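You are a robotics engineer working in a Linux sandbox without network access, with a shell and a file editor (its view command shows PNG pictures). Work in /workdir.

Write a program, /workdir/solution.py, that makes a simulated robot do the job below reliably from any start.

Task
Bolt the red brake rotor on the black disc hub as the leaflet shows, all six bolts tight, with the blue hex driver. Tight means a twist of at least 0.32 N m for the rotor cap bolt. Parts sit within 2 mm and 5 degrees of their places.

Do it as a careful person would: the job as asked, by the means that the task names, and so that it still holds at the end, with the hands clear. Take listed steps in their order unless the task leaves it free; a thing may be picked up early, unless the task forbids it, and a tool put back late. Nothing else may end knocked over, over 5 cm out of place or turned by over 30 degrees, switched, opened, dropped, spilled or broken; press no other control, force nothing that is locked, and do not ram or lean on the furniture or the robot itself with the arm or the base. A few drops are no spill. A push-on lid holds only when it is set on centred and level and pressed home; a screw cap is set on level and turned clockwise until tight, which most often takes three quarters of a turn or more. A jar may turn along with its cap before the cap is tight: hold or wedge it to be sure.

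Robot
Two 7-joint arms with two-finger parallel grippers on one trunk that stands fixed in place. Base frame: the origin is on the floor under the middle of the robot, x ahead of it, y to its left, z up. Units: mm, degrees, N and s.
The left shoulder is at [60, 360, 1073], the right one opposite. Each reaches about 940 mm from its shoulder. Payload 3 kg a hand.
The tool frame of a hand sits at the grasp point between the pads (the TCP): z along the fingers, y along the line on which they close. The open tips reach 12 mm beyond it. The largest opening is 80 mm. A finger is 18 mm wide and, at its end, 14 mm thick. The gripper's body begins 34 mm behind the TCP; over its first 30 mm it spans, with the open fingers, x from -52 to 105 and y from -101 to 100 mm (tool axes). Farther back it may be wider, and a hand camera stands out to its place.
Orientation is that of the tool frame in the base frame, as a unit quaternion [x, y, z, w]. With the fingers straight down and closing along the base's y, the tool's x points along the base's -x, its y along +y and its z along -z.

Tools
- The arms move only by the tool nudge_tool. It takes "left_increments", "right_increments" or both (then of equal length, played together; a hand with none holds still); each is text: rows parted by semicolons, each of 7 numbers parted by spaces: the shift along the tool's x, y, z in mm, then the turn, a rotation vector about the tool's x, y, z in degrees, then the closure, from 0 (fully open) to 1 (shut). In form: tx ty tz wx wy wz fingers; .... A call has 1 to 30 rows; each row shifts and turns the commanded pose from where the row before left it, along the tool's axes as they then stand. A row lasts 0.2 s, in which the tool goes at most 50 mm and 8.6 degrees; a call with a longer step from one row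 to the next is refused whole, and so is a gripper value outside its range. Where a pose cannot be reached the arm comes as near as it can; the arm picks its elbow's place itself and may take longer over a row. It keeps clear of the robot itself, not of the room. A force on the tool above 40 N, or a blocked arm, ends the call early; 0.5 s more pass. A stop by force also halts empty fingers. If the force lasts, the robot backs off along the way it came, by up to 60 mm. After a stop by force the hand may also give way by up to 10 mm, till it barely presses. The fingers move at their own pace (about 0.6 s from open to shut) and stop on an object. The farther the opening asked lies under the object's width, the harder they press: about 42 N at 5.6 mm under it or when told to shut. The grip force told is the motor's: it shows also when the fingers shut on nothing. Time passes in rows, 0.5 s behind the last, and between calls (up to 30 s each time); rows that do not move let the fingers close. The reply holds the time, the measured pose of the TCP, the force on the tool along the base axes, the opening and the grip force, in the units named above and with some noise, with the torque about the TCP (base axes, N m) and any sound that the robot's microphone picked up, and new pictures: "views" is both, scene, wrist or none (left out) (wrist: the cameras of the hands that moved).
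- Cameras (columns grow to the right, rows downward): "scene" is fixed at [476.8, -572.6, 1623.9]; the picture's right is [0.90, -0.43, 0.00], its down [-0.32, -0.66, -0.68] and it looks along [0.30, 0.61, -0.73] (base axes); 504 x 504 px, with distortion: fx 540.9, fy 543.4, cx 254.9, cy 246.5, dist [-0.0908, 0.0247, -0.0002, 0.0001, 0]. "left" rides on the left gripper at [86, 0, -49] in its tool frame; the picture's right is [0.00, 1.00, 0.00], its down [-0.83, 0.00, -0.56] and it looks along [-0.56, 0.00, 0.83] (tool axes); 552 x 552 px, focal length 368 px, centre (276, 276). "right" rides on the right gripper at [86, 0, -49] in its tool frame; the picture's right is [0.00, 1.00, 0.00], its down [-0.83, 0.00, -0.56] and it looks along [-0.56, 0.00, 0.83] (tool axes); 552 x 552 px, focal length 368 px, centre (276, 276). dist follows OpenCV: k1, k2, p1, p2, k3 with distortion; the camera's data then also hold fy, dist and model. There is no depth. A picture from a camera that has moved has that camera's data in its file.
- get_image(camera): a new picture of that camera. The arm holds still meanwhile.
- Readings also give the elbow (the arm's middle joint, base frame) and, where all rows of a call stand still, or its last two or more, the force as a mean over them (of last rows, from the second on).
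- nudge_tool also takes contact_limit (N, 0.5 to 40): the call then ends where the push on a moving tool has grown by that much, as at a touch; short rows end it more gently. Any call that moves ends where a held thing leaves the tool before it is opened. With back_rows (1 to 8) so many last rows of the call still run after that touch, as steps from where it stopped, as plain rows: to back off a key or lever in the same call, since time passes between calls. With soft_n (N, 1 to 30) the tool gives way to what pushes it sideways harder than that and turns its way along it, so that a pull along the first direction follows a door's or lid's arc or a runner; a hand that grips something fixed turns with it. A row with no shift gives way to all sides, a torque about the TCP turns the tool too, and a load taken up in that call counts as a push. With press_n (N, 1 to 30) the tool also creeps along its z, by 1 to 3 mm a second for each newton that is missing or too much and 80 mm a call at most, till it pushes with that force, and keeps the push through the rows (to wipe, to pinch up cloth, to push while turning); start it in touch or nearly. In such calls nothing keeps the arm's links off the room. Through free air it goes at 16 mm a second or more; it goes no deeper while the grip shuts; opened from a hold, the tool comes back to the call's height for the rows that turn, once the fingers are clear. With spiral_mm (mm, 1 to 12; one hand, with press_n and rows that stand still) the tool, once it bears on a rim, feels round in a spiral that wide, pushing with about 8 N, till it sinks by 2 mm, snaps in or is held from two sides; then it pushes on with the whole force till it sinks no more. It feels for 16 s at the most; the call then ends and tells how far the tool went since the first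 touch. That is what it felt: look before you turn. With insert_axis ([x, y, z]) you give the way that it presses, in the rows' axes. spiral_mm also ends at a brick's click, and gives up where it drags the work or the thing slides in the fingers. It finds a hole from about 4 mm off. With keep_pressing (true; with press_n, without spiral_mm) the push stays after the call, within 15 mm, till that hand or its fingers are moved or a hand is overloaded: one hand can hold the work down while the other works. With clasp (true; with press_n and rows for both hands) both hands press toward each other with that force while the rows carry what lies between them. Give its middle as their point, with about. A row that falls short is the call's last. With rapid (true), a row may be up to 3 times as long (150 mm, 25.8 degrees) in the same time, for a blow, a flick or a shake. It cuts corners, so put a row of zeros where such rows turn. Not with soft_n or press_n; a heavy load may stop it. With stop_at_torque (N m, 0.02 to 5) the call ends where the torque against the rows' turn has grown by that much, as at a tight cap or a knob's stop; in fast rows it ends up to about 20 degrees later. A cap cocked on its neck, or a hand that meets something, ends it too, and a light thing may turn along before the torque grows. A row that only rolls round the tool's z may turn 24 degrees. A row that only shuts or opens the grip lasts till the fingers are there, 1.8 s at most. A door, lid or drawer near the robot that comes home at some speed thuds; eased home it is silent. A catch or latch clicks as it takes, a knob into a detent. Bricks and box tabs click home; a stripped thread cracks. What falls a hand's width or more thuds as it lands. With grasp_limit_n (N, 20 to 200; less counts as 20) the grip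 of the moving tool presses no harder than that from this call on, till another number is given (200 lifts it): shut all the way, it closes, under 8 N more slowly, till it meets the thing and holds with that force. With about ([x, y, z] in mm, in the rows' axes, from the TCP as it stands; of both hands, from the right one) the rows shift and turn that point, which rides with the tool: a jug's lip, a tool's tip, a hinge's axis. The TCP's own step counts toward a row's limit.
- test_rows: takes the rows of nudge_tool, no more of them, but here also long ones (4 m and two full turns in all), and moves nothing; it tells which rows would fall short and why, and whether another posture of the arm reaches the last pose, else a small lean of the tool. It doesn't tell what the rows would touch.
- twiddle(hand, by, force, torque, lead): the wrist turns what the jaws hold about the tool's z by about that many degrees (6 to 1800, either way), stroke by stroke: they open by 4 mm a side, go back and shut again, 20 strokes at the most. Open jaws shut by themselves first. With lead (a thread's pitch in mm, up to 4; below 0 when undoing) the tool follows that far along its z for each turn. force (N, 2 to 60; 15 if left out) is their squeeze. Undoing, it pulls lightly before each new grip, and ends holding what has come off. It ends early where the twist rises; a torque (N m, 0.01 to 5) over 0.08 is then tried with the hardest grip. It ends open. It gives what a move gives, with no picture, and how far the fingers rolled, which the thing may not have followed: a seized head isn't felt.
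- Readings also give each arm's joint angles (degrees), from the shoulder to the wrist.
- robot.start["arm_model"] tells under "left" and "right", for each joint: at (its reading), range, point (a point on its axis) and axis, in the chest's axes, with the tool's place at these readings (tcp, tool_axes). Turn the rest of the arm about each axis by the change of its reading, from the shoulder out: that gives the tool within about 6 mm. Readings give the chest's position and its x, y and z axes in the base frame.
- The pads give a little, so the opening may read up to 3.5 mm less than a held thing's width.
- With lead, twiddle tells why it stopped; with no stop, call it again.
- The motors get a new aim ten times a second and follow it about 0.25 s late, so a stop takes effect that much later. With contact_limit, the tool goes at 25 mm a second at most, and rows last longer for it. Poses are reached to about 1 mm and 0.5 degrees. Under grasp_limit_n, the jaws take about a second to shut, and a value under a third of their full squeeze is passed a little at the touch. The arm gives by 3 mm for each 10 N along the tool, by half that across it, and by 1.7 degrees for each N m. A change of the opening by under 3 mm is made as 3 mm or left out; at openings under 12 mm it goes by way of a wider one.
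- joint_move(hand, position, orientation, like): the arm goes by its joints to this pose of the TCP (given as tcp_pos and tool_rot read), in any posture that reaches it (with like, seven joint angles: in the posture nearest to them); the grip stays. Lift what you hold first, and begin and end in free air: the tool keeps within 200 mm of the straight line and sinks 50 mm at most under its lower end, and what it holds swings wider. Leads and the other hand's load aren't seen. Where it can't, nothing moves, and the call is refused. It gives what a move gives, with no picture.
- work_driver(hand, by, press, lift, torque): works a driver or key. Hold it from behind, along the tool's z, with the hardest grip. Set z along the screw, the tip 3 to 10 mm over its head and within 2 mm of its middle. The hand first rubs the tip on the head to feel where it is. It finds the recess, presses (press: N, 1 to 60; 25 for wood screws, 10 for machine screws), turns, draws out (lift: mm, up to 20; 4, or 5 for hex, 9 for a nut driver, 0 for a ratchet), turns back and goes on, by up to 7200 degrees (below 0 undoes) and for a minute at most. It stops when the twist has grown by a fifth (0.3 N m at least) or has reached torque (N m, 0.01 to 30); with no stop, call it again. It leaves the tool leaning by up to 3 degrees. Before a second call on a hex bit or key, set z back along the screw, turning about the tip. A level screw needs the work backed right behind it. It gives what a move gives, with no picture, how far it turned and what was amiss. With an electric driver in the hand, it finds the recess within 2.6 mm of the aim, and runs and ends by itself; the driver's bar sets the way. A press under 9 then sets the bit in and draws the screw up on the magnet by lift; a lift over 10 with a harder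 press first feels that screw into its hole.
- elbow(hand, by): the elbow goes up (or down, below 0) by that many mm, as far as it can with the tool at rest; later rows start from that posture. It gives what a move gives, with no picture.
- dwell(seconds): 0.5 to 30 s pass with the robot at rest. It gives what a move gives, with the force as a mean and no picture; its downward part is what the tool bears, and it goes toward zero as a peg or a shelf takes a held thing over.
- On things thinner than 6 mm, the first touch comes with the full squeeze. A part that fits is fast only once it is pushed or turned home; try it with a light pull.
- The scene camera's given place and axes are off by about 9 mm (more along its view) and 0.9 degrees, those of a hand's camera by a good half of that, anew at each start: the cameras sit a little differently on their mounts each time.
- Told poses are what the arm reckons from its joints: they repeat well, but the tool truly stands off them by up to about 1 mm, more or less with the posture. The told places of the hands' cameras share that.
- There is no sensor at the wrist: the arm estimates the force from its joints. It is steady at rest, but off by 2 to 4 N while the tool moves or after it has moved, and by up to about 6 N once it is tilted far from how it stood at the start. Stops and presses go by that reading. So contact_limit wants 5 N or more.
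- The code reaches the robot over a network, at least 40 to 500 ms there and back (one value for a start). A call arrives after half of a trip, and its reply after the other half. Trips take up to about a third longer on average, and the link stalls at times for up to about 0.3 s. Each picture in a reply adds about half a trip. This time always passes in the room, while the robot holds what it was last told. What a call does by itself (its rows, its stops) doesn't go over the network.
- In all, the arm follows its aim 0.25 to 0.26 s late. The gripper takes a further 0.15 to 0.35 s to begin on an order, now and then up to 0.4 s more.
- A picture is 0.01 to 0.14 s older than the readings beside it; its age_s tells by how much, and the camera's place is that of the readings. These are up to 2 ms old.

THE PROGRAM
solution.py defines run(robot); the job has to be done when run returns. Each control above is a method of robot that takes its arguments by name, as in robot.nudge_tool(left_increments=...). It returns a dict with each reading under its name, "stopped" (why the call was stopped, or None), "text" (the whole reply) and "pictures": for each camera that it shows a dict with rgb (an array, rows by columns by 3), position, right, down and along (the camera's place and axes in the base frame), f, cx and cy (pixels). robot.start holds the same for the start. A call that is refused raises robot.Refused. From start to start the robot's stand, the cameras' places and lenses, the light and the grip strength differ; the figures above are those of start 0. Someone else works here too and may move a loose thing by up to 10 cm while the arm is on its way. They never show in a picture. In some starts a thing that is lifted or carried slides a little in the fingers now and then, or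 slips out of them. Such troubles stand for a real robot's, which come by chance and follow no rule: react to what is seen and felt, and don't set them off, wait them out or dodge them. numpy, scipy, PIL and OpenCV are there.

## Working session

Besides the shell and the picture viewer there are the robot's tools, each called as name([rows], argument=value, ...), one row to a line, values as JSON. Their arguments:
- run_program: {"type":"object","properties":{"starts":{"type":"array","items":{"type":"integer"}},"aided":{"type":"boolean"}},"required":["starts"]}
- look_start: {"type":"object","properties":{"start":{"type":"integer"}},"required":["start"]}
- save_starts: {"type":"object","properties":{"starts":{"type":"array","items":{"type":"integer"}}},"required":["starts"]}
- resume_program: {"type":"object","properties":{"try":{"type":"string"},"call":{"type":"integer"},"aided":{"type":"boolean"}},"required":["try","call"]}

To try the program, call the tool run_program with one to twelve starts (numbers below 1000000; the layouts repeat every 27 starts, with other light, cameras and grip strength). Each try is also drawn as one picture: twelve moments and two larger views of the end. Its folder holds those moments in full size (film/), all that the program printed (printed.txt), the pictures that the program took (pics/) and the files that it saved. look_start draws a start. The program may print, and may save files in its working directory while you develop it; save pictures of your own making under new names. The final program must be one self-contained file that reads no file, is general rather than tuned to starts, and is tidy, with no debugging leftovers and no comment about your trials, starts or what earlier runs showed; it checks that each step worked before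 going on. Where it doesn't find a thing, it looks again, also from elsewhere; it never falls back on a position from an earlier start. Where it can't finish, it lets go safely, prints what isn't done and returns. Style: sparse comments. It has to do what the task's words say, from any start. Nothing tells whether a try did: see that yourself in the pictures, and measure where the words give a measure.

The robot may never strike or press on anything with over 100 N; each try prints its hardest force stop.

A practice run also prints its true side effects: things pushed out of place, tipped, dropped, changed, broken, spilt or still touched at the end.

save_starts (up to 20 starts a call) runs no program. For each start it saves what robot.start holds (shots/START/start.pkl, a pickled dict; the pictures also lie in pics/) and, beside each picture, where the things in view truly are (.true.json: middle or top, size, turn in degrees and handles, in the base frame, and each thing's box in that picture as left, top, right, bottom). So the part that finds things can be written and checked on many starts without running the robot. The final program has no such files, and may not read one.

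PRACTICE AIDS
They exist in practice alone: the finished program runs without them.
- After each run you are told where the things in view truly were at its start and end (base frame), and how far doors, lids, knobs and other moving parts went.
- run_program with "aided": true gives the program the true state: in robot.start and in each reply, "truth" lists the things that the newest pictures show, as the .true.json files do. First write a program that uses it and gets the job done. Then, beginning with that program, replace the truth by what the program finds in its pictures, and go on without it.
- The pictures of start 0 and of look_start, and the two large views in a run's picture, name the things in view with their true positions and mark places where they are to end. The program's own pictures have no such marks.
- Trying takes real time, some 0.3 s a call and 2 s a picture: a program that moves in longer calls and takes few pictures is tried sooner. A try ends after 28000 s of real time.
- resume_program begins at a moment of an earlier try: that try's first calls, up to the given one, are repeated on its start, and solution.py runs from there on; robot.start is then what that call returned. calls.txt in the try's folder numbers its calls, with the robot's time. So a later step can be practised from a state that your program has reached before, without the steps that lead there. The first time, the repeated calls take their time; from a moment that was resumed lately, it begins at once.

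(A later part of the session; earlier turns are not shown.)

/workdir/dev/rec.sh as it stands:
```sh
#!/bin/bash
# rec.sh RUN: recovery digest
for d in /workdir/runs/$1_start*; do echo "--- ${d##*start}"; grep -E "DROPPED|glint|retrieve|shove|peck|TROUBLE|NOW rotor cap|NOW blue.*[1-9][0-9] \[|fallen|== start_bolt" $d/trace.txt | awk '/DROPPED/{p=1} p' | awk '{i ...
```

run_program(starts=[186,187,188,189,190,191,192,193,194,195,196,197], aided=true)

```text
start 186: the program ran to its end; ended at 854 s after 437 calls; force stops 0; side effects: none; picture: runs/053_start186/film.png
truly, at the start (base frame, mm): red brake rotor middle [760.0, 190.0, 838.0], turned -70.0 degrees; rotor cap bolt middle [690.0, -80.0, 825.0], turned -90.0 degrees; rotor cap bolt middle [690.0, -108.0, 825.0], turned -90.0 degrees; rotor cap bolt middle [690.0, -136.0, 825.0], turned -90.0 degrees; rotor cap bolt middle [690.0, -164.0, 825.0], turned -90.0 degrees; rotor cap bolt middle [690.0, -192.0, 825.0], turned -90.0 degrees; rotor cap bolt middle [690.0, -220.0, 825.0], turned -90.0 degrees; black disc hub middle [785.0, 20.0, 877.0], turned -90.0 degrees; rotor job board middle [740.0, 20.0, 824.0], turned -90.0 degrees; blue hex driver middle [800.0, -170.0, 871.0], turned -90.0 degrees; green star driver middle [730.0, 479.0, 806.0], turned -90.0 degrees
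truly, at the end (base frame, mm): red brake rotor middle [658.0, 50.0, 931.0], turned -90.0 degrees; rotor cap bolt middle [690.0, -80.0, 825.0], turned -90.0 degrees; rotor cap bolt middle [690.0, -108.0, 825.0], turned -90.0 degrees; rotor cap bolt middle [690.0, -136.0, 825.0], turned -90.0 degrees; rotor cap bolt middle [690.0, -164.0, 825.0], turned -90.0 degrees; rotor cap bolt middle [690.0, -192.0, 825.0], turned -90.0 degrees; rotor cap bolt middle [669.0, -40.0, 812.0], turned -150.0 degrees
truly, parts that move: mountain bike axle turns from 0 (shut) to 360 (open) degrees: -0 at the start, -0 to -0 on the way, -0 at the end
move_hub: the hub is not where it should be
at call 42 75.3
move_hub: the hub is not where it should be
at call 86 146.2
move_hub: the hub is not where it should be
at call 130 216.3
move_hub: the hub is not where it should be
at call 174 286.9
move_hub: the hub is not where it should be
at call 218 357.3
start_bolt: the bolt is not in the fingers
at call 327 559.4
recover_bolt: there is no room for the hand where the part has fallen
at call 431 813.7
Not done: 0 of the 6 bolts are in and 0 are tight.

start 187: the program ran to its end; ended at 285 s after 171 calls; force stops 1, the hardest at 40 N; side effects: none; picture: runs/053_start187/film.png
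truly, at the start (base frame, mm): red brake rotor middle [810.0, 140.0, 838.0], turned -70.0 degrees; rotor cap bolt middle [740.0, -130.0, 825.0], turned -90.0 degrees; rotor cap bolt middle [740.0, -158.0, 825.0], turned -90.0 degrees; rotor cap bolt middle [740.0, -186.0, 825.0], turned -90.0 degrees; rotor cap bolt middle [740.0, -214.0, 825.0], turned -90.0 degrees; rotor cap bolt middle [740.0, -242.0, 825.0], turned -90.0 degrees; rotor cap bolt middle [740.0, -270.0, 825.0], turned -90.0 degrees; rotor job board middle [790.0, -30.0, 824.0], turned -90.0 degrees; black disc hub middle [835.0, -30.0, 877.0], turned -90.0 degrees; green star driver middle [780.0, 429.0, 806.0], turned -90.0 degrees; blue hex driver middle [850.0, -220.0, 871.0], turned -90.0 degrees
truly, at the end (base frame, mm): red brake rotor middle [841.0, 69.0, 828.0], turned -87.0 degrees; rotor cap bolt middle [740.0, -130.0, 825.0], turned -90.0 degrees; rotor cap bolt middle [740.0, -158.0, 825.0], turned -90.0 degrees; rotor cap bolt middle [740.0, -186.0, 825.0], turned -90.0 degrees; rotor cap bolt middle [740.0, -214.0, 825.0], turned -90.0 degrees; rotor cap bolt middle [740.0, -242.0, 825.0], turned -90.0 degrees; rotor cap bolt middle [740.0, -270.0, 825.0], turned -90.0 degrees
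move_hub: the right hand was stopped in row 1 (right hand): the force on the tool passed its limit at 40 N (the readings are from after the stop); the commanded pose is now the measured one
at call 57 107.5
mount_rotor: the rotor is not in the fingers
at call 118 204.3
mount_rotor: there is no room for the hand at the rotor
at call 165 279.1
Not done: the rotor is not on the hub and no bolt is in.

start 188: the program ran to its end; ended at 310 s after 162 calls; force stops 0; side effects: none; picture: runs/053_start188/film.png
truly, at the start (base frame, mm): red brake rotor middle [760.0, 190.0, 838.0], turned -70.0 degrees; rotor cap bolt middle [690.0, -80.0, 825.0], turned -90.0 degrees; rotor cap bolt middle [690.0, -108.0, 825.0], turned -90.0 degrees; rotor cap bolt middle [690.0, -136.0, 825.0], turned -90.0 degrees; rotor cap bolt middle [690.0, -164.0, 825.0], turned -90.0 degrees; rotor cap bolt middle [690.0, -192.0, 825.0], turned -90.0 degrees; rotor cap bolt middle [690.0, -220.0, 825.0], turned -90.0 degrees; blue hex driver middle [800.0, -170.0, 871.0], turned -90.0 degrees; rotor leaflet middle [960.0, -230.0, 933.0], turned -90.0 degrees; rotor job board middle [740.0, 20.0, 824.0], turned -90.0 degrees; black disc hub middle [785.0, 20.0, 877.0], turned -90.0 degrees; green star driver middle [730.0, 479.0, 806.0], turned -90.0 degrees
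truly, at the end (base frame, mm): red brake rotor middle [660.0, 52.0, 931.0], turned -89.0 degrees; rotor cap bolt middle [690.0, -80.0, 825.0], turned -90.0 degrees; rotor cap bolt middle [690.0, -108.0, 825.0], turned -90.0 degrees; rotor cap bolt middle [690.0, -136.0, 825.0], turned -90.0 degrees; rotor cap bolt middle [690.0, -164.0, 825.0], turned -90.0 degrees; rotor cap bolt middle [690.0, -192.0, 825.0], turned -90.0 degrees; rotor cap bolt middle [672.0, -21.0, 812.0], turned -59.0 degrees
truly, parts that move: mountain bike axle turns from 0 (shut) to 360 (open) degrees: -0 at the start, -0 to -0 on the way, -0 at the end
start_bolt: the bolt is not in the fingers
at call 104 186.0
recover_bolt: there is no room for the hand where the part has fallen
at call 156 272.6
Not done: 0 of the 6 bolts are in and 0 are tight.

start 189: the program ran to its end; ended at 1225 s after 584 calls; force stops 0; side effects: none; picture: runs/053_start189/film.png
truly, at the start (base frame, mm): red brake rotor middle [760.0, 240.0, 838.0], turned -70.0 degrees; rotor cap bolt middle [690.0, -30.0, 825.0], turned -90.0 degrees; rotor cap bolt middle [690.0, -58.0, 825.0], turned -90.0 degrees; rotor cap bolt middle [690.0, -86.0, 825.0], turned -90.0 degrees; rotor cap bolt middle [690.0, -114.0, 825.0], turned -90.0 degrees; rotor cap bolt middle [690.0, -142.0, 825.0], turned -90.0 degrees; rotor cap bolt middle [690.0, -170.0, 825.0], turned -90.0 degrees; blue hex driver middle [800.0, -120.0, 871.0], turned -90.0 degrees; rotor job board middle [740.0, 70.0, 824.0], turned -90.0 degrees; black disc hub middle [785.0, 70.0, 877.0], turned -90.0 degrees
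truly, at the end (base frame, mm): red brake rotor middle [656.0, 100.0, 931.0], turned -91.0 degrees; rotor cap bolt middle [690.0, -30.0, 825.0], turned -90.0 degrees; rotor cap bolt middle [690.0, -58.0, 825.0], turned -90.0 degrees; rotor cap bolt middle [690.0, -86.0, 825.0], turned -90.0 degrees; rotor cap bolt middle [690.0, -114.0, 825.0], turned -90.0 degrees; rotor cap bolt middle [690.0, -142.0, 825.0], turned -90.0 degrees; rotor cap bolt middle [654.0, 78.0, 936.0], turned 119.0 degrees
start_bolt: the bolt is not in the fingers
at call 107 196.0
start_bolt: the bolt is not in the fingers
at call 239 472.0
start_bolt: the bolt is not in the fingers
at call 473 1008.3
Not done: 1 of the 6 bolts are in and 0 are tight.

start 190: the program ran to its end; ended at 1173 s after 520 calls; force stops 0; side effects: none; picture: runs/053_start190/film.png
truly, at the start (base frame, mm): red brake rotor middle [660.0, 190.0, 838.0], turned -70.0 degrees; rotor cap bolt middle [590.0, -80.0, 825.0], turned -90.0 degrees; rotor cap bolt middle [590.0, -108.0, 825.0], turned -90.0 degrees; rotor cap bolt middle [590.0, -136.0, 825.0], turned -90.0 degrees; rotor cap bolt middle [590.0, -164.0, 825.0], turned -90.0 degrees; rotor cap bolt middle [590.0, -192.0, 825.0], turned -90.0 degrees; rotor cap bolt middle [590.0, -220.0, 825.0], turned -90.0 degrees; blue hex driver middle [700.0, -170.0, 871.0], turned -90.0 degrees; green star driver middle [630.0, 479.0, 806.0], turned -90.0 degrees; black disc hub middle [685.0, 20.0, 877.0], turned -90.0 degrees; rotor job board middle [640.0, 20.0, 824.0], turned -90.0 degrees; rotor leaflet middle [860.0, -230.0, 933.0], turned -90.0 degrees
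truly, at the end (base frame, mm): red brake rotor middle [685.0, 20.0, 931.0], turned -90.0 degrees; rotor cap bolt middle [590.0, -80.0, 825.0], turned -90.0 degrees; rotor cap bolt middle [590.0, -108.0, 825.0], turned -90.0 degrees; rotor cap bolt middle [590.0, -136.0, 825.0], turned -90.0 degrees; rotor cap bolt middle [590.0, -164.0, 825.0], turned -90.0 degrees; rotor cap bolt middle [590.0, -192.0, 825.0], turned -90.0 degrees; rotor cap bolt middle [684.0, -2.0, 936.0], turned 127.0 degrees; green star driver middle [630.0, 479.0, 806.0], turned -90.0 degrees; blue hex driver middle [700.0, -170.0, 871.0], turned -90.0 degrees
start_bolt: the bolt is not in the fingers
at call 89 169.8
start_bolt: the bolt is not in the fingers
at call 277 645.2
start_bolt: the bolt is not in the fingers
at call 377 854.3
Not done: 1 of the 6 bolts are in and 0 are tight.

start 191: the program ran to its end; ended at 817 s after 415 calls; force stops 0; side effects: none; picture: runs/053_start191/film.png
truly, at the start (base frame, mm): red brake rotor middle [710.0, 190.0, 838.0], turned -70.0 degrees; rotor cap bolt middle [640.0, -80.0, 825.0], turned -90.0 degrees; rotor cap bolt middle [640.0, -108.0, 825.0], turned -90.0 degrees; rotor cap bolt middle [640.0, -136.0, 825.0], turned -90.0 degrees; rotor cap bolt middle [640.0, -164.0, 825.0], turned -90.0 degrees; rotor cap bolt middle [640.0, -192.0, 825.0], turned -90.0 degrees; rotor cap bolt middle [640.0, -220.0, 825.0], turned -90.0 degrees; green star driver middle [680.0, 479.0, 806.0], turned -90.0 degrees; black disc hub middle [735.0, 20.0, 877.0], turned -90.0 degrees; blue hex driver middle [750.0, -170.0, 871.0], turned -90.0 degrees; rotor job board middle [690.0, 20.0, 824.0], turned -90.0 degrees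; tyre lever middle [799.0, 552.0, 803.0], turned -86.0 degrees
truly, at the end (base frame, mm): red brake rotor middle [699.0, 39.0, 931.0], turned -90.0 degrees; rotor cap bolt middle [640.0, -80.0, 825.0], turned -90.0 degrees; rotor cap bolt middle [640.0, -108.0, 825.0], turned -90.0 degrees; rotor cap bolt middle [640.0, -136.0, 825.0], turned -90.0 degrees; rotor cap bolt middle [640.0, -164.0, 825.0], turned -90.0 degrees; rotor cap bolt middle [640.0, -192.0, 825.0], turned -90.0 degrees; rotor cap bolt middle [698.0, 17.0, 936.0], turned -140.0 degrees; green star driver middle [680.0, 479.0, 806.0], turned -90.0 degrees
start_bolt: the bolt is not in the fingers
at call 107 198.7
start_bolt: the bolt is not in the fingers
at call 205 397.1
start_bolt: the bolt is not in the fingers
at call 304 598.2
Not done: 1 of the 6 bolts are in and 0 are tight.

start 192: the program ran to its end; ended at 1298 s after 608 calls; force stops 0; side effects: none; picture: runs/053_start192/film.png
truly, at the start (base frame, mm): red brake rotor middle [710.0, 140.0, 838.0], turned -70.0 degrees; rotor cap bolt middle [640.0, -130.0, 825.0], turned -90.0 degrees; rotor cap bolt middle [640.0, -158.0, 825.0], turned -90.0 degrees; rotor cap bolt middle [640.0, -186.0, 825.0], turned -90.0 degrees; rotor cap bolt middle [640.0, -214.0, 825.0], turned -90.0 degrees; rotor cap bolt middle [640.0, -242.0, 825.0], turned -90.0 degrees; rotor cap bolt middle [640.0, -270.0, 825.0], turned -90.0 degrees; black disc hub middle [735.0, -30.0, 877.0], turned -90.0 degrees; rotor job board middle [690.0, -30.0, 824.0], turned -90.0 degrees; blue hex driver middle [750.0, -220.0, 871.0], turned -90.0 degrees; green star driver middle [680.0, 429.0, 806.0], turned -90.0 degrees
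truly, at the end (base frame, mm): red brake rotor middle [735.0, -30.0, 931.0], turned -90.0 degrees; rotor cap bolt middle [640.0, -130.0, 825.0], turned -90.0 degrees; rotor cap bolt middle [640.0, -158.0, 825.0], turned -90.0 degrees; rotor cap bolt middle [640.0, -186.0, 825.0], turned -90.0 degrees; rotor cap bolt middle [640.0, -214.0, 825.0], turned -90.0 degrees; rotor cap bolt middle [640.0, -242.0, 825.0], turned -90.0 degrees; rotor cap bolt middle [734.0, -52.0, 936.0], turned 72.0 degrees; green star driver middle [680.0, 429.0, 806.0], turned -90.0 degrees
truly, parts that move: mountain bike axle turns from 0 (shut) to 360 (open) degrees: -0 at the start, -0 to -0 on the way, -0 at the end
start_bolt: the bolt is not in the fingers
at call 89 151.1
start_bolt: the bolt is not in the fingers
at call 189 343.3
start_bolt: the bolt is not in the fingers
at call 352 694.7
Not done: 1 of the 6 bolts are in and 0 are tight.

start 193: the program ran to its end; ended at 1031 s after 491 calls; force stops 0; side effects: none; picture: runs/053_start193/film.png
truly, at the start (base frame, mm): red brake rotor middle [810.0, 140.0, 838.0], turned -70.0 degrees; rotor cap bolt middle [740.0, -130.0, 825.0], turned -90.0 degrees; rotor cap bolt middle [740.0, -158.0, 825.0], turned -90.0 degrees; rotor cap bolt middle [740.0, -186.0, 825.0], turned -90.0 degrees; rotor cap bolt middle [740.0, -214.0, 825.0], turned -90.0 degrees; rotor cap bolt middle [740.0, -242.0, 825.0], turned -90.0 degrees; rotor cap bolt middle [740.0, -270.0, 825.0], turned -90.0 degrees; blue hex driver middle [850.0, -220.0, 871.0], turned -90.0 degrees; rotor job board middle [790.0, -30.0, 824.0], turned -90.0 degrees; black disc hub middle [835.0, -30.0, 877.0], turned -90.0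 degrees
truly, at the end (base frame, mm): red brake rotor middle [711.0, 8.0, 931.0], turned -74.0 degrees; rotor cap bolt middle [740.0, -130.0, 825.0], turned -90.0 degrees; rotor cap bolt middle [740.0, -158.0, 825.0], turned -90.0 degrees; rotor cap bolt middle [740.0, -186.0, 825.0], turned -90.0 degrees; rotor cap bolt middle [740.0, -214.0, 825.0], turned -90.0 degrees; rotor cap bolt middle [740.0, -242.0, 825.0], turned -90.0 degrees; rotor cap bolt middle [716.0, -13.0, 936.0], turned 124.0 degrees
start_bolt: the bolt is not in the fingers
at call 115 230.3
start_bolt: the bolt is not in the fingers
at call 250 529.8
start_bolt: the bolt is not in the fingers
at call 382 812.4
Not done: 1 of the 6 bolts are in and 0 are tight.

start 194: the program ran to its end; ended at 2192 s after 981 calls; force stops 0; side effects: none; picture: runs/053_start194/film.png
truly, at the start (base frame, mm): red brake rotor middle [760.0, 190.0, 838.0], turned -70.0 degrees; rotor cap bolt middle [690.0, -80.0, 825.0], turned -90.0 degrees; rotor cap bolt middle [690.0, -108.0, 825.0], turned -90.0 degrees; rotor cap bolt middle [690.0, -136.0, 825.0], turned -90.0 degrees; rotor cap bolt middle [690.0, -164.0, 825.0], turned -90.0 degrees; rotor cap bolt middle [690.0, -192.0, 825.0], turned -90.0 degrees; rotor cap bolt middle [690.0, -220.0, 825.0], turned -90.0 degrees; blue hex driver middle [800.0, -170.0, 871.0], turned -90.0 degrees; green star driver middle [730.0, 479.0, 806.0], turned -90.0 degrees; rotor job board middle [740.0, 20.0, 824.0], turned -90.0 degrees; black disc hub middle [785.0, 20.0, 877.0], turned -90.0 degrees
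truly, at the end (base frame, mm): red brake rotor middle [659.0, 53.0, 931.0], turned -90.0 degrees; rotor cap bolt middle [690.0, -80.0, 825.0], turned -90.0 degrees; rotor cap bolt middle [690.0, -108.0, 825.0], turned -90.0 degrees; rotor cap bolt middle [691.0, -136.0, 825.0], turned -90.0 degrees; rotor cap bolt middle [691.0, -164.0, 825.0], turned -90.0 degrees; rotor cap bolt middle [691.0, -192.0, 825.0], turned -90.0 degrees; rotor cap bolt middle [658.0, 32.0, 936.0], turned -73.0 degrees
mount_rotor: the rotor is not in the fingers
at call 69 126.5
start_bolt: the bolt is not in the fingers
at call 161 281.0
start_bolt: the bolt is not in the fingers
at call 261 477.4
recover_bolt: the fallen part is not in the fingers
at call 365 697.7
start_bolt: the bolt is not in the fingers
at call 712 1568.4
Not done: 1 of the 6 bolts are in and 0 are tight.

start 195: the program ran to its end; ended at 1508 s after 619 calls; force stops 0; side effects: none; picture: runs/053_start195/film.png
truly, at the start (base frame, mm): red brake rotor middle [760.0, 240.0, 838.0], turned -70.0 degrees; rotor cap bolt middle [690.0, -30.0, 825.0], turned -90.0 degrees; rotor cap bolt middle [690.0, -58.0, 825.0], turned -90.0 degrees; rotor cap bolt middle [690.0, -86.0, 825.0], turned -90.0 degrees; rotor cap bolt middle [690.0, -114.0, 825.0], turned -90.0 degrees; rotor cap bolt middle [690.0, -142.0, 825.0], turned -90.0 degrees; rotor cap bolt middle [690.0, -170.0, 825.0], turned -90.0 degrees; blue hex driver middle [800.0, -120.0, 871.0], turned -90.0 degrees; black disc hub middle [785.0, 70.0, 877.0], turned -90.0 degrees; rotor job board middle [740.0, 70.0, 824.0], turned -90.0 degrees
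truly, at the end (base frame, mm): red brake rotor middle [655.0, 99.0, 931.0], turned -89.0 degrees; rotor cap bolt middle [690.0, -30.0, 825.0], turned -90.0 degrees; rotor cap bolt middle [690.0, -58.0, 825.0], turned -90.0 degrees; rotor cap bolt middle [690.0, -86.0, 825.0], turned -90.0 degrees; rotor cap bolt middle [690.0, -114.0, 825.0], turned -90.0 degrees; rotor cap bolt middle [690.0, -142.0, 825.0], turned -90.0 degrees; rotor cap bolt middle [654.0, 77.0, 936.0], turned 132.0 degrees
start_bolt: the bolt is not in the fingers
at call 105 209.9
start_bolt: the bolt is not in the fingers
at call 170 342.9
start_bolt: the bolt is not in the fingers
at call 359 801.6
Not done: 1 of the 6 bolts are in and 0 are tight.

start 196: the program ran to its end; ended at 276 s after 147 calls; force stops 0; side effects: none; picture: runs/053_start196/film.png
truly, at the start (base frame, mm): red brake rotor middle [660.0, 190.0, 838.0], turned -70.0 degrees; rotor cap bolt middle [590.0, -80.0, 825.0], turned -90.0 degrees; rotor cap bolt middle [590.0, -108.0, 825.0], turned -90.0 degrees; rotor cap bolt middle [590.0, -136.0, 825.0], turned -90.0 degrees; rotor cap bolt middle [590.0, -164.0, 825.0], turned -90.0 degrees; rotor cap bolt middle [590.0, -192.0, 825.0], turned -90.0 degrees; rotor cap bolt middle [590.0, -220.0, 825.0], turned -90.0 degrees; blue hex driver middle [700.0, -170.0, 871.0], turned -90.0 degrees; black disc hub middle [685.0, 20.0, 877.0], turned -90.0 degrees; rotor job board middle [640.0, 20.0, 824.0], turned -90.0 degrees; green star driver middle [630.0, 479.0, 806.0], turned -90.0 degrees
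truly, at the end (base frame, mm): red brake rotor middle [685.0, 20.0, 931.0], turned -90.0 degrees; rotor cap bolt middle [590.0, -80.0, 825.0], turned -90.0 degrees; rotor cap bolt middle [590.0, -108.0, 825.0], turned -90.0 degrees; rotor cap bolt middle [590.0, -136.0, 825.0], turned -90.0 degrees; rotor cap bolt middle [590.0, -164.0, 825.0], turned -90.0 degrees; rotor cap bolt middle [590.0, -192.0, 825.0], turned -90.0 degrees; rotor cap bolt middle [684.0, -61.0, 812.0], turned -99.0 degrees; green star driver middle [630.0, 479.0, 806.0], turned -90.0 degrees; blue hex driver middle [700.0, -170.0, 871.0], turned -90.0 degrees
start_bolt: the bolt is not in the fingers
at call 89 151.9
recover_bolt: there is no room for the hand where the part has fallen
at call 141 237.7
Not done: 0 of the 6 bolts are in and 0 are tight.

start 197: the program ran to its end; ended at 986 s after 469 calls; force stops 0; side effects: none; picture: runs/053_start197/film.png
truly, at the start (base frame, mm): red brake rotor middle [710.0, 190.0, 838.0], turned -70.0 degrees; rotor cap bolt middle [640.0, -80.0, 825.0], turned -90.0 degrees; rotor cap bolt middle [640.0, -108.0, 825.0], turned -90.0 degrees; rotor cap bolt middle [640.0, -136.0, 825.0], turned -90.0 degrees; rotor cap bolt middle [640.0, -164.0, 825.0], turned -90.0 degrees; rotor cap bolt middle [640.0, -192.0, 825.0], turned -90.0 degrees; rotor cap bolt middle [640.0, -220.0, 825.0], turned -90.0 degrees; blue hex driver middle [750.0, -170.0, 871.0], turned -90.0 degrees; black disc hub middle [735.0, 20.0, 877.0], turned -90.0 degrees; rotor job board middle [690.0, 20.0, 824.0], turned -90.0 degrees; green star driver middle [680.0, 479.0, 806.0], turned -90.0 degrees
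truly, at the end (base frame, mm): red brake rotor middle [699.0, 40.0, 931.0], turned -90.0 degrees; rotor cap bolt middle [640.0, -80.0, 825.0], turned -90.0 degrees; rotor cap bolt middle [640.0, -108.0, 825.0], turned -90.0 degrees; rotor cap bolt middle [640.0, -136.0, 825.0], turned -90.0 degrees; rotor cap bolt middle [640.0, -164.0, 825.0], turned -90.0 degrees; rotor cap bolt middle [640.0, -192.0, 825.0], turned -90.0 degrees; rotor cap bolt middle [698.0, 18.0, 936.0], turned 63.0 degrees
truly, parts that move: mountain bike axle turns from 0 (shut) to 360 (open) degrees: -0 at the start, -0 to -0 on the way, -0 at the end
start_bolt: the bolt is not in the fingers
at call 106 197.5
start_bolt: the bolt is not in the fingers
at call 204 392.2
start_bolt: the bolt is not in the fingers
at call 269 515.6
Not done: 1 of the 6 bolts are in and 0 are tight.
```

```bash
cd /workdir; dev/rec.sh 053 100 | grep -v "^[0-9]* glint.*score.*0.0 *1\. *\]" | cut -c1-100
```

```text
--- 186
326 DROPPED bolt 10 14 <659.0 3.5 978.3 y-100.1 t0.5>
328 NOW [646.0 -42.0 812.0] 9.0 75 [806.0 819.0]
379 glint 0.2 score 18.8 [646.2 -42.7 812.6] [ 0.7 -0.5 0.3]
379 retrieve 0 False None
380 shove [ 21.6 -12.5 0. ] 11.7 68 <588.6 -33.1 823.6 y-95.0 t22.0>
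405 glint 0.2 score 20.9 [660.6 -46.8 812.6] [ 0.5 -0.7 0.2]
405 retrieve 0 False None
406 shove [ 17.6 -17.7 0. ] 14.0 68 <680.1 -61.1 824.0 y-123.0 t22.0>
431 glint 0.2 score 19.4 [668.8 -39.8 812.5] [ 0.8 -0.3 0.3]
431 retrieve 0 False None
431 ## there is no room for the hand where the part has fallen
432 NOW [669.0 -40.0 812.0] -150.0 75 [806.0 819.0]
--- 187
--- 188
103 DROPPED bolt 11 15 <659.6 30.3 979.9 y-92.5 t0.6>
105 NOW [672.0 -21.0 812.0] -59.0 75 [805.0 820.0]
156 glint 0.3 score 24.7 [671.8 -19.9 812.4] [0.9 0.2 0.3]
156 retrieve 0 False None
156 ## there is no room for the hand where the part has fallen
157 NOW [672.0 -21.0 812.0] -59.0 75 [805.0 820.0]
--- 189
106 DROPPED bolt 4 8 <678.6 -96.3 979.7 y-147.3 t0.1>
108 NOW [663.0 -176.0 812.0] -52.0 75 [805.0 820.0]
160 glint 0.2 score 13.9 [ 662.9 -176.1 811.6] [0.9 0.3 0.2]
161 retrieve 57 False [<661.3 -176.7 821.2 y21.2 t0.0> <719.4 -169.6 822.6 y180.0 t0.0>]
192 glint 0.3 score 17.2 [ 717.0 -169.1 811.8] [-0.9 0.0 0.3]
193 retrieve 38 True [<707.7 -168.9 821.6 y178.7 t0.0> <689.4 -172.9 846.1 y90.0 t61.8>]
 1 pecks 3.2
227 glint 0.2 score 13.9 [ 689.0 -169.2 824.8] [-0.0 0. 1. ]
238 DROPPED bolt 12 16 <653.4 78.0 959.3 y-94.1 t0.4>
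240 NOW [633.0 -74.0 812.0] 142.0 75 [806.0 819.0]
292 glint 0.2 score 15.7 [632.8 -74.5 811.6 ] [0.9 0.1 0.2]
293 retrieve 39 False [<635.3 -74.6 821.3 y-159.0 t10.0> <719.4 -169.8 821.9 y180.0 t0.0>]
326 glint 0.2 score 13.1 [ 716.0 -170.3 811.7] [0.9 0.0 0.3]
327 retrieve 48 False [<721.6 -169.7 823.1 y-164.5 t22.0> <719.4 -169.8 823.5 y180.0 t15.0>]
359 glint 0.2 score 17.0 [ 711.7 -169.3 811.9 ] [ 0.9 -0.1 0.3 ]
360 retrieve 29 False [<717.1 -168.4 820.4 y-170.9 t0.0> <719.4 -169.8 821.7 y180.0 t0.0>]
393 glint 0.2 score 14.5 [ 710.8 -168.8 812.1] [0.9 0.1 0.2]
394 retrieve 28 False [<719.8 -170.5 821.6 y-22.7 t0.0> <719.4 -194.8 828.2 y120.0 t40.0>]
427 glint 0.2 score 15.9 [ 718.7 -192.1 811.7] [-0.8 0.3 0.3]
428 retrieve 63 True [<710.4 -188.2 821.7 y154.8 t0.0> <689.4 -174.0 846.0 y90.0 t63.0>]
 1 pecks 4.4
461 glint 0.2 score 12.8 [ 691.7 -169.1 827.7] [-0.6 -0.0 0.7]
472 DROPPED bolt 4 8 <678.0 -95.1 979.4 y-147.0 t0.4>
474 NOW [690.0 -177.0 830.0] -160.0 72 [823.0 838.0]
526 glint 0.2 score 13.1 [ 689.8 -176.3 829.4] [-0.0 -0.9 0.3]
527 retrieve 18 True [<689.7 -185.5 839.4 y-90.8 t0.0> <689.4 -173.9 846.0 y90.0 t63.4>]
 1 pecks 4.2
581 ===== start_bolt
--- 190
88 DROPPED bolt 6 10 <636.8 -111.9 977.9 y-131.0 t0.3>
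90 NOW [612.0 -80.0 812.0] 70.0 75 [806.0 819.0]
142 glint 0.2 score 19.6 [611.8 -81.3 812.5] [ 0.3 -0.8 0.3]
142 retrieve 0 False None
143 shove [ -0.1 -100. 0. ] 16.7 20 <610.2 -81.0 823.6 y179.9 t22.0>
169 glint 0.1 score 21.6 [ 604.9 -144.2 812.1] [-0.9 -0.3 0.1]
169 retrieve 0 False None
170 shove [ 14.1 -53.1 0. ] 35.8 68 <565.2 -130.8 821.6 y92.9 t0.0>
197 glint 0.2 score 15.6 [ 625.2 -200.3 812.0] [-0.6 -0.7 0.3 ]
198 retrieve 8 False [<617.2 -203.5 821.7 y-175.8 t0.0> <634.7 -245.3 827.4 y120.0 t40.0>]
228 glint 0.2 score 16.4 [ 634.2 -244.1 811.8] [-0.9 0.2 0.3]
229 retrieve 54 True [<625.2 -241.9 821.6 y166.5 t0.0> <589.8 -223.4 845.7 y90.0 t61.4>]
 2 pecks 4.5
276 DROPPED bolt 12 16 <684.3 -4.2 959.2 y-93.2 t0.2>
278 NOW [667.0 -42.0 939.0] -104.0 0 [932.0 945.0]
330 glint 0.2 score 24.2 [666.8 -42.3 936.8 ] [-0. 0. 1.]
331 retrieve 342 True [<671.6 -45.0 949.3 y-29.6 t0.0> <587.9 -225.5 845.4 y-110.0 t0.3>]
 1 pecks 4.6
376 DROPPED bolt 3 7 <609.0 -176.4 979.6 y-154.3 t0.3>
378 NOW [590.0 -218.0 830.0] 179.0 31 [822.0 837.0]
430 glint 0.2 score 9.2 [ 589.7 -218.5 830.5] [0.1 0.6 0.7]
431 retrieve 57 False [<590.3 -217.2 843.6 y90.3 t40.0> <619.9 -220.2 821.3 y180.0 t0.0>]
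462 glint 0.2 score 15.6 [ 629.4 -219.7 812.5] [-0.9 0.0 0.3 ]
463 retrieve 52 True [<620.1 -219.6 822.2 y179.3 t0.0> <587.2 -217.9 845.6 y-40.0 t63.2>]
 1 pecks 4.9
517 ===== start_bolt
--- 191
106 DROPPED bolt 9 13 <685.2 -29.7 978.5 y-107.9 t0.2>
108 NOW [670.0 -91.0 815.0] -49.0 0 [809.0 822.0]
160 retrieve 10 True [<668.8 -91.0 828.7 y11.8 t40.0> <640.2 -220.7 846.2 y90.0 t39.3>]
 1 pecks 3.8
193 glint 0.2 score 12.7 [ 639.8 -219.1 824.2] [-0.0 0. 1. ]
204 DROPPED bolt 7 11 <674.8 -78.6 978.3 y-123.3 t0.2>
206 NOW [659.0 -129.0 815.0] 58.0 0 [809.0 822.0]
258 glint 0.3 score 23.1 [ 659.4 -128.8 814.6] [ 0. -0. 1.]
259 retrieve 2 True [<661.4 -128.6 828.6 y-173.4 t22.0> <640.6 -218.5 846.1 y-100.0 t22.1>]
 1 pecks 4.1
292 glint 0.2 score 13.4 [ 640.1 -220.5 824.3] [-0.0 0. 1. ]
303 DROPPED bolt 4 8 <658.1 -149.8 978.6 y-147.3 t0.1>
305 NOW [641.0 -217.0 830.0] 151.0 60 [821.0 838.0]
357 glint 0.2 score 10.5 [ 640.5 -216.7 829.0] [0.0 0.8 0.5]
358 retrieve 37 True [<641.0 -211.3 841.2 y84.1 t20.0> <640.2 -222.6 844.8 y90.0 t60.8>]
 1 pecks 4.1
412 ===== start_bolt
--- 192
88 DROPPED bolt 9 13 <716.3 -96.8 978.2 y-108.2 t0.3>
90 NOW [693.0 -145.0 815.0] -47.0 0 [809.0 822.0]
143 retrieve 2 True [<693.6 -145.3 829.3 y-167.2 t28.0> <640.3 -269.2 846.8 y-90.0 t27.5>]
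 1 pecks 4.3
188 DROPPED bolt 5 9 <677.9 -183.0 979.1 y-139.0 t0.3>
190 NOW [655.0 -234.0 815.0] 43.0 0 [809.0 822.0]
242 retrieve 0 False None
243 shove [ -0.1 -100. 0. ] 49.3 44 <627.7 -219.0 821.9 y89.9 t0.0>
271 glint 0.3 score 19.4 [ 642.3 -302.3 811.9] [ 0.3 -0.8 0.3]
272 retrieve 64 False [<645.2 -307.6 823.1 y-52.0 t20.0> <670.5 -269.9 820.7 y180.0 t0.0>]
305 glint 0.2 score 14.9 [ 682.0 -271.2 812.6] [-0.9 -0.0 0.3]
306 retrieve 51 True [<672.7 -271.5 822.3 y-178.5 t0.0> <637.9 -267.6 845.3 y-40.0 t63.1>]
 1 pecks 4.3
340 glint 0.2 score 9.1 [ 642.5 -271.0 827.8] [-0.6 0.0 0.7]
351 DROPPED bolt 9 13 <717.4 -96.6 979.4 y-108.3 t0.1>
353 NOW [668.0 -134.0 812.0] 61.0 75 [805.0 820.0]
405 glint 0.2 score 16.7 [ 668.8 -134.2 812.5] [ 0.6 -0.6 0.3]
405 retrieve 0 False None
406 shove [ -0.1 -100. 0. ] 28.8 20 <664.1 -136.0 823.4 y179.8 t22.0>
433 glint 0.2 score 19.8 [ 655.5 -172.7 812.5] [-0.3 -0.9 0.1]
433 retrieve 0 False None
434 shove [ -0.1 -100. 0. ] 23.9 44 <628.6 -153.4 821.9 y89.8 t0.0>
462 glint 0.3 score 14.3 [ 671.9 -229.7 812.4] [-0.5 -0.7 0.3]
462 retrieve 0 False None
463 shove [-26.0 -96.5 0. ] 48.6 68 <638.2 -205.4 823.4 y-105.1 t22.0>
489 glint 0.2 score 13.3 [ 665.6 -240.3 812.2] [-0.8 -0.4 0.3]
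489 retrieve 7 False None
490 shove [-26.0 -96.5 0. ] 50.1 68 <632.2 -215.2 822.0 y-105.1 t8.0>
517 glint 0.2 score 17.1 [ 674.4 -279.0 812.5] [-0.0 -0.9 0.3 ]
518 retrieve 7 False [<673.7 -280.9 823.7 y-78.6 t22.0> <670.4 -270.0 823.7 y180.0 t22.0>]
550 glint 0.2 score 15.6 [ 672.2 -270.2 812.4] [-0.9 0.0 0.3]
551 retrieve 52 True [<663.0 -269.6 822.3 y176.5 t0.0> <639.9 -272.9 845.6 y80.0 t60.2>]
 1 pecks 4.5
605 ===== start_bolt
--- 193
114 DROPPED bolt 3 7 <734.0 -212.5 979.0 y154.5 t0.4>
116 NOW [710.0 -236.0 812.0] -160.0 75 [806.0 819.0]
168 glint 0.3 score 12.3 [ 710.0 -236.0 811.7 ] [ 0.3 -0.8 0.4 ]
168 retrieve 1 False None
169 shove [ -0.2 -100. 0. ] 53.0 20 <709.9 -235.8 820.0 y179.8 t0.0>
197 glint 0.3 score 13.4 [ 697.4 -280.0 811.6] [-0.2 -0.8 0.3]
198 retrieve 42 True [<694.8 -288.9 821.6 y-105.8 t0.0> <736.9 -267.2 845.3 y-40.0 t62.8>]
 3 pecks 4.2
249 DROPPED bolt 6 10 <725.1 -126.8 978.8 y132.6 t0.2>
251 NOW [727.0 -225.0 812.0] -2.0 75 [806.0 819.0]
303 glint 0.2 score 14.6 [ 727.0 -225.4 811.6] [-0.6 -0.6 0.4 ]
304 retrieve 2 False [<718.8 -227.4 821.7 y176.2 t0.0> <769.8 -294.8 827.5 y120.0 t40.0>]
335 glint 0.2 score 13.5 [ 769.9 -293.9 811.8] [-0.9 0.0 0.3]
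336 retrieve 61 True [<760.7 -293.2 821.6 y175.5 t0.0> <739.3 -273.1 845.3 y80.0 t62.6>]
 1 pecks 4.9
369 glint 0.2 score 13.8 [ 739.8 -269.2 824.3] [-0.0 0. 1. ]
381 DROPPED bolt 10 14 <716.1 -10.5 978.3 y102.5 t0.6>
383 NOW [726.0 -99.0 815.0] 171.0 0 [809.0 822.0]
435 retrieve 6 True [<726.0 -97.7 829.2 y-105.5 t28.0> <740.1 -268.9 846.7 y-90.0 t27.3>]
 1 pecks 3.9
467 glint 0.2 score 13.1 [ 739.2 -269.0 824.2] [-0.0 0. 1. ]
488 ===== start_bolt
--- 194
160 DROPPED bolt 5 9 <679.1 -120.2 979.8 y-139.6 t0.1>
162 NOW [688.0 -208.0 833.0] -86.0 0 [827.0 840.0]
215 retrieve 131 True [<685.4 -212.5 846.1 y-119.8 t0.0> <689.3 -224.8 845.5 y-110.0 t0.2>]
 1 pecks 4.4
260 DROPPED bolt 5 9 <679.0 -118.8 978.8 y-139.7 t0.4>
262 NOW [673.0 -225.0 812.0] 60.0 75 [806.0 819.0]
322 glint 0.2 score 10.2 [ 673.6 -225.7 813.0] [-0.7 0.5 0.3 ]
323 retrieve 12 False [<669.2 -223.8 824.2 y11.0 t40.0> <736.0 -245.2 825.8 y90.0 t0.0>]
356 glint 0.1 score 13.0 [ 742.2 -254.9 813.3] [-0.7 -0.6 0.3 ]
357 retrieve 54 True [<735.1 -261.0 823.0 y-139.4 t0.0> <691.1 -223.4 845.5 y90.0 t63.2>]
365 ## the fallen part is not in the fingers
366 NOW [750.0 -157.0 812.0] 170.0 75 [806.0 819.0]
426 glint 0.2 score 14.6 [ 750.3 -158.4 810.0] [-0.5 0.8 0.3]
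426 retrieve 1 False None
427 shove [-14.2 -53.1 0. ] 35.9 20 <747.4 -157.8 820.7 y164.9 t15.0>
453 glint 0.2 score 15.2 [ 757.9 -184.1 810.5] [-0.1 -0.9 0.3]
453 retrieve 0 False None
454 shove [ -0.0 -55. 0. ] 52.9 20 <751.9 -149.9 821.1 y179.9 t15.0>
480 glint 0.2 score 12.5 [ 756.1 -199.8 809.6] [-0.2 -0.8 0.3]
481 retrieve 7 False [<755.0 -204.6 821.2 y88.6 t40.0> <735.2 -246.8 827.3 y-150.0 t0.0>]
515 glint 0.2 score 9.4 [ 741.1 -237.4 809.8] [0.9 0.2 0.3]
516 retrieve 34 False [<746.4 -235.5 821.0 y-151.1 t22.0> <720.2 -221.8 822.7 y180.0 t15.0>]
546 glint 0.2 score 11.0 [ 712.1 -221.0 810.0] [0.9 0.0 0.3]
546 retrieve 30 False None
547 shove [17.7 17.6 0. ] 50.6 44 <677.9 -227.3 821.2 y-110.0 t22.0>
573 glint 0.2 score 11.8 [ 712.1 -215.8 809.8] [0.9 0.0 0.3]
574 retrieve 22 False [<720.9 -217.7 819.7 y-24.2 t0.0> <720.2 -246.8 828.3 y120.0 t40.0>]
604 glint 0.1 score 11.0 [ 714.9 -246.9 810.0] [-0.6 0.6 0.3]
604 retrieve 7 False None
605 shove [21.6 12.4 0. ] 54.6 68 <665.0 -272.3 820.4 y119.9 t15.0>
632 glint 0.2 score 10.9 [ 734.2 -239.4 809.9] [0.1 0.9 0.3]
633 retrieve 14 False [<734.7 -244.9 818.4 y94.8 t0.0> <720.2 -221.8 822.4 y180.0 t15.0>]
666 glint 0.2 score 11.8 [ 719.2 -221.5 809.9] [-0.9 0.1 0.3]
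667 retrieve 48 True [<710.0 -220.2 819.8 y171.9 t0.0> <690.2 -225.0 845.7 y90.0 t61.1>]
 1 pecks 4.7
711 DROPPED bolt 9 13 <665.1 -20.5 979.9 y-108.8 t0.3>
713 NOW [668.0 -42.0 815.0] 98.0 0 [809.0 822.0]
764 glint 0.2 score 22.4 [669.0 -43.3 813.2 ] [-0.0 -0. 1. ]
764 retrieve 0 False None
765 shove [-21.6 -12.5 0. ] 17.1 68 <722.0 -30.6 822.3 y-71.9 t22.0>
790 glint 0.2 score 16.9 [655.9 -52.5 810.6] [-0.8 -0.4 0.3]
790 retrieve 0 False None
791 shove [ 0.0 -100. 0. ] 35.6 68 <615.9 -47.9 821.7 y-77.9 t22.0>
817 glint 0.2 score 15.9 [660.3 -68.9 811.1] [-0.8 -0.4 0.3]
822 retrieve 4 False [<655.9 -71.3 822.5 y16.4 t40.0> <736.0 -246.8 827.1 y-0.0 t0.0>]
854 glint 0.2 score 13.3 [ 729.1 -245.7 810.5] [-0.9 0.0 0.3]
854 retrieve 0 False None
855 shove [21.6 12.5 0. ] 54.9 68 <680.9 -278.0 821.8 y132.0 t22.0>
882 glint 0.2 score 12.1 [ 748.8 -224.0 810.3] [-0.6 -0.7 0.3]
883 retrieve 24 False [<748.3 -224.6 821.2 y-130.5 t15.0> <721.0 -221.8 822.9 y180.0 t22.0>]
914 glint 0.3 score 11.4 [ 723.7 -220.6 810.1] [-0.9 -0.0 0.3]
915 retrieve 50 True [<714.5 -221.2 820.0 y-176.5 t0.0> <691.0 -224.9 845.8 y90.0 t60.5>]
 1 pecks 4.3
948 glint 0.2 score 5.8 [ 689.0 -221.9 826.1] [0.5 0.2 0.7]
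978 ===== start_bolt
--- 195
104 DROPPED bolt 0 4 <689.2 -170.1 954.8 y-170.1 t0.2>
169 DROPPED bolt 5 9 <674.9 -71.6 980.0 y-138.5 t0.3>
171 NOW [702.0 -156.0 815.0] -113.0 180 [809.0 822.0]
222 glint 0.2 score 9.0 [ 701.6 -156.2 814.8] [ 0.0 -0. -1. ]
222 retrieve 0 False None
223 shove [ -0.3 -100. 0. ] 54.7 44 <677.6 -141.1 821.4 y89.8 t0.0>
251 glint 0.0 score -6.2 [852.4 0.7 833.6] [-0.9 -0.1 -0.3]
260 glint 0.0 score 1.8 [701.7 54.3 936.0] [0.4 0.8 0.2]
278 glint 0.3 score 23.1 [ 718.7 -231.6 802.8] [0.8 0.4 0.2]
279 retrieve 4 False [<714.6 -235.3 811.3 y-138.2 t0.0> <719.6 -170.6 821.7 y180.0 t0.0>]
311 glint 0.3 score 19.6 [ 725.4 -170.0 812.0] [ 0.9 -0.1 0.3 ]
312 retrieve 49 True [<734.5 -171.7 821.8 y-10.4 t0.0> <689.6 -174.0 846.1 y90.0 t63.4>]
 1 pecks 4.9
347 glint 0.2 score 13.5 [ 689.5 -169.4 825.0] [-0.0 -0. 1. ]
358 DROPPED bolt 7 11 <668.8 -23.1 979.8 y-123.3 t0.3>
360 NOW [676.0 -76.0 815.0] 102.0 0 [809.0 822.0]
412 glint 0.3 score 16.2 [676.2 -76.0 821.9] [ 0.0 -0. -1. ]
412 retrieve 0 False None
413 shove [ -0.2 -100. 0. ] 29.4 44 <671.5 -92.0 829.6 y179.8 t8.0>
440 glint 0.2 score 11.2 [ 679. -165.9 811.9] [-0.0 -0.9 0.3 ]
440 retrieve 0 False None
441 shove [ 0.0 25. 0. ] 27.5 20 <690.9 -187.2 823.3 y-90.1 t22.0>
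467 glint 0.2 score 18.9 [ 676.3 -142.4 811.7] [-0.3 -0.9 0.3]
467 retrieve 0 False None
468 shove [ -0.0 -25. 0. ] 30.8 20 <671.7 -142.1 821.6 y179.8 t8.0>
493 glint 0.2 score 13.3 [ 678.1 -154.4 811.9 ] [-0.0 -0.9 0.3]
493 retrieve 0 False None
494 shove [ -0.0 -25. 0. ] 36.3 44 <700.6 -143.2 822.9 y-102.1 t22.0>
520 glint 0.2 score 15.0 [ 676.9 -173.1 812.0] [ 0.0 -0.9 0.1]
520 retrieve 2 False None
521 shove [ -0.2 -100. 0. ] 56.5 20 <689.0 -158.4 824.0 y-90.1 t22.0>
556 glint 0.3 score 24.8 [ 680.7 -239.2 802.6 ] [-0.3 0.8 0.3]
557 retrieve 92 True [<676.9 -230.7 812.4 y114.2 t0.0> <689.6 -173.7 846.2 y90.0 t61.4>]
 2 pecks 3.9
616 ===== start_bolt
--- 196
88 DROPPED bolt 11 15 <684.8 -3.4 980.2 y-92.9 t0.1>
90 NOW [684.0 -61.0 812.0] -99.0 75 [806.0 819.0]
141 glint 0.2 score 16.9 [683.6 -61.1 810.9] [0.7 0.5 0.3]
141 retrieve 0 False None
141 ## there is no room for the hand where the part has fallen
142 NOW [684.0 -61.0 812.0] -99.0 75 [806.0 819.0]
--- 197
105 DROPPED bolt 12 16 <697.8 17.8 957.7 y-93.0 t0.3>
107 NOW [684.0 -34.0 939.0] -30.0 0 [932.0 945.0]
159 glint 0.1 score 23.2 [684.4 -34.0 937.2] [-0. 0. 1.]
160 retrieve 336 True [<689.7 -35.4 949.7 y-13.9 t0.0> <638.1 -225.2 845.1 y-110.0 t0.2>]
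 1 pecks 4.5
203 DROPPED bolt 1 5 <640.5 -220.7 978.7 y-170.1 t0.1>
257 glint 0.2 score 17.8 [ 640.0 -220.5 824.4] [-0.0 0. 1. ]
268 DROPPED bolt 8 12 <680.0 -54.5 979.8 y-115.8 t0.1>
270 NOW [657.0 -116.0 812.0] -34.0 75 [806.0 819.0]
322 glint 0.1 score 22.1 [ 656.8 -116.2 811.8] [-0.9 -0.2 0.3]
322 retrieve 0 False None
323 shove [ 13.9 -53.1 0. ] 36.8 68 <618.0 -109.2 821.3 y104.7 t8.0>
350 glint 0.3 score 21.6 [ 675.2 -158.3 812.3] [ 0.1 -0.9 0.3]
350 retrieve 1 False None
351 shove [ 49.5 -86.8 0. ] 37.7 44 <672.9 -171.7 822.6 y-162.2 t15.0>
378 glint 0.2 score 18.7 [ 698.5 -230.4 812.3] [-0.0 -1. -0. ]
379 retrieve 24 False [<698.4 -232.5 823.1 y-93.8 t22.0> <669.8 -220.4 822.8 y180.0 t15.0>]
411 glint 0.2 score 15.7 [ 670.3 -219.8 811.7] [-0.9 -0.0 0.3]
412 retrieve 48 True [<661.0 -220.0 821.5 y-178.7 t0.0> <639.8 -223.5 845.3 y90.0 t62.1>]
 1 pecks 4.0
466 ===== start_bolt
```

```bash
cd /workdir; grep -E "seen hub|cal |^ *[0-9]+ +[0-9.]+ (hub|rack|place)|borne|TRUE black" runs/053_start186/trace.txt | head -30 | cut -c1-170; echo; grep -h "seen hub" runs/05[0-3]*/trace.txt | awk '{print $10}' | sort -n | tr '\n' ' '; echo; grep -E "seen hub|cal " runs/052_start186/trace.txt | cut -c1-170; grep -E "cal " runs/05[23]_start194/trace.txt | cut -c1-170
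```

```text
   8   12.5         TRUE black disc hub [785.00 20.00 877.00] -90.00 0 [809.00 945.00]
  16   25.5 cal [ 3.   -4.53 -7.36  0.09  0.53  0.08] [0.95 0.99 0.98]
  25   46.5 cal [-4.3   1.82  1.19  0.21  0.25 -0.14] [0.90 1.00 1.00]
  25   46.5 rack <689.90 -150.02 826.48 y-0.09 t0.00>
  39   70.0 hub <785.15 20.20 929.34 y-30.08 t0.00> 0.98 0.64
  39   70.0 hub <785.15 20.20 929.34 y-30.08 t0.00>
  39   70.0 place [656.15  50.2  929.34] 5.67
  42   75.3 seen hub <785.87 20.76 929.21 y-30.08 t0.00> 0.32 moved [ 0.72  0.56 -0.13] tried 0
  69  119.5 rack <689.90 -150.07 826.58 y-0.08 t0.00>
  83  140.9 hub <785.09 20.25 929.38 y-30.06 t0.00> 0.98 0.65
  83  140.9 hub <785.09 20.25 929.38 y-30.06 t0.00>
  83  140.9 place [656.09  50.25 929.38] 5.73
  86  146.2 seen hub <786.60 20.96 928.91 y-30.06 t0.00> 0.33 moved [ 1.51  0.7  -0.46] tried 0
 113  189.9 rack <689.67 -150.11 826.58 y-0.09 t0.00>
 127  211.2 hub <785.01 20.28 929.53 y-30.10 t0.00> 0.98 0.62
 127  211.2 hub <785.01 20.28 929.53 y-30.10 t0.00>
 127  211.2 place [656.01  50.28 929.53] 5.91
 130  216.3 seen hub <786.05 20.52 929.57 y-30.10 t0.00> 0.33 moved [1.03 0.24 0.04] tried 0
 157  260.2 rack <689.99 -150.13 826.58 y-0.08 t0.00>
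 171  281.4 hub <785.05 19.94 929.32 y-30.02 t0.00> 0.98 0.62
 171  281.4 hub <785.05 19.94 929.32 y-30.02 t0.00>
 171  281.4 place [656.05  49.94 929.32] 6.09
 174  286.9 seen hub <785.95 20.73 929.02 y-30.02 t0.00> 0.29 moved [ 0.9   0.79 -0.3 ] tried 0
 201  330.9 rack <689.95 -150.10 826.58 y-0.08 t0.00>
 215  352.0 hub <785.09 20.00 929.26 y-30.14 t0.00> 0.98 0.62
 215  352.0 hub <785.09 20.00 929.26 y-30.14 t0.00>
 215  352.0 place [656.09  50.   929.26] 6.21
 218  357.3 seen hub <786.33 20.96 928.74 y-30.14 t0.00> 0.29 moved [ 1.24  0.95 -0.52] tried 0
 245  401.9 rack <689.76 -150.00 826.58 y-0.09 t0.00>
 259  423.2 hub <784.78 19.93 929.49 y-30.06 t0.00> 0.98 0.63

0.29 0.29 0.32 0.33 0.33 0.34 0.34 0.50 0.51 0.52 0.54 0.54 0.55 0.55 0.56 0.56 0.56 0.56 0.57 0.59 0.59 0.60 0.61 0.61 0.61 0.62 0.63 0.63 0.63 0.63 0.64 0.64 0.64 
  16   24.0 cal [ 2.87 -4.8  -7.3  -0.06  0.59  0.02] [0.86 0.99 0.98]
  25   44.6 cal [-4.35  1.62  1.29  0.08  0.27 -0.15] [0.90 0.99 1.00]
  42   72.6 seen hub <785.42 20.50 929.76 y-30.11 t0.00> 0.34 moved [ 0.49  0.31 -0.04] tried 0
  95  176.9 cal [-4.19  1.81  1.24  0.18  0.21 -0.14] [0.88 0.89 0.68 0.70]
 127  232.5 cal [-4.38  1.75  1.36  0.13  0.3  -0.15] [0.70 0.82 0.69 0.71]
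 302  645.8 cal [-4.32  1.79  1.31  0.16  0.26 -0.15] [0.87 0.88 0.69 0.68]
 355  747.4 cal [-4.39  1.83  1.31  0.18  0.29 -0.17] [0.89 0.88 0.69 0.70]
 408  849.5 cal [-4.49  1.84  1.3   0.19  0.34 -0.2 ] [0.88 0.89 0.65 0.69]
runs/052_start194/trace.txt:  16   26.3 cal [ 2.88 -2.04  3.27 -0.35  0.42  0.34] [0.82 0.98 0.96]
runs/052_start194/trace.txt:  25   45.2 cal [-0.48  2.94  7.84 -0.36  0.27  0.07] [0.84 0.92 1.00]
runs/052_start194/trace.txt:  95  173.5 cal [-0.44  3.27  7.69 -0.16  0.22  0.06] [0.81 0.69 0.74 0.71]
runs/052_start194/trace.txt: 127  230.0 cal [-0.59  3.47  7.74 -0.05  0.3  -0.01] [0.83 0.71 0.69 0.70]
runs/052_start194/trace.txt: 179  326.4 cal [-0.34  3.36  7.8  -0.13  0.18  0.07] [0.84 0.82 0.69 0.70]
runs/052_start194/trace.txt: 231  424.4 cal [-0.37  3.24  7.73 -0.16  0.2   0.06] [0.73 0.86 0.69 0.66]
runs/052_start194/trace.txt: 284  521.6 cal [-0.25  3.3   7.69 -0.12  0.15  0.09] [0.82 0.84 0.74 0.65]
runs/053_start194/trace.txt:  16   24.8 cal [ 3.09 -1.87  3.24 -0.26  0.33  0.42] [0.91 0.98 0.97]
runs/053_start194/trace.txt:  25   44.4 cal [-0.3   3.12  7.76 -0.24  0.18  0.1 ] [0.89 1.00 1.00]
runs/053_start194/trace.txt: 149  255.9 cal [-0.49  3.19  7.78 -0.22  0.25  0.02] [0.79 0.83 0.70 0.70]
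runs/053_start194/trace.txt: 181  309.5 cal [-0.45  3.35  7.77 -0.13  0.23  0.03] [0.82 0.85 0.73 0.71]
runs/053_start194/trace.txt: 281  505.1 cal [-0.21  3.34  7.73 -0.12  0.12  0.1 ] [0.78 0.71 0.72 0.70]
runs/053_start194/trace.txt: 385  725.7 cal [-0.32  3.43  7.61 -0.03  0.18  0.07] [0.82 0.68 0.74 0.63]
runs/053_start194/trace.txt: 732 1596.1 cal [-0.57  3.2   7.68 -0.19  0.3   0.01] [0.74 0.81 0.74 0.69]
```

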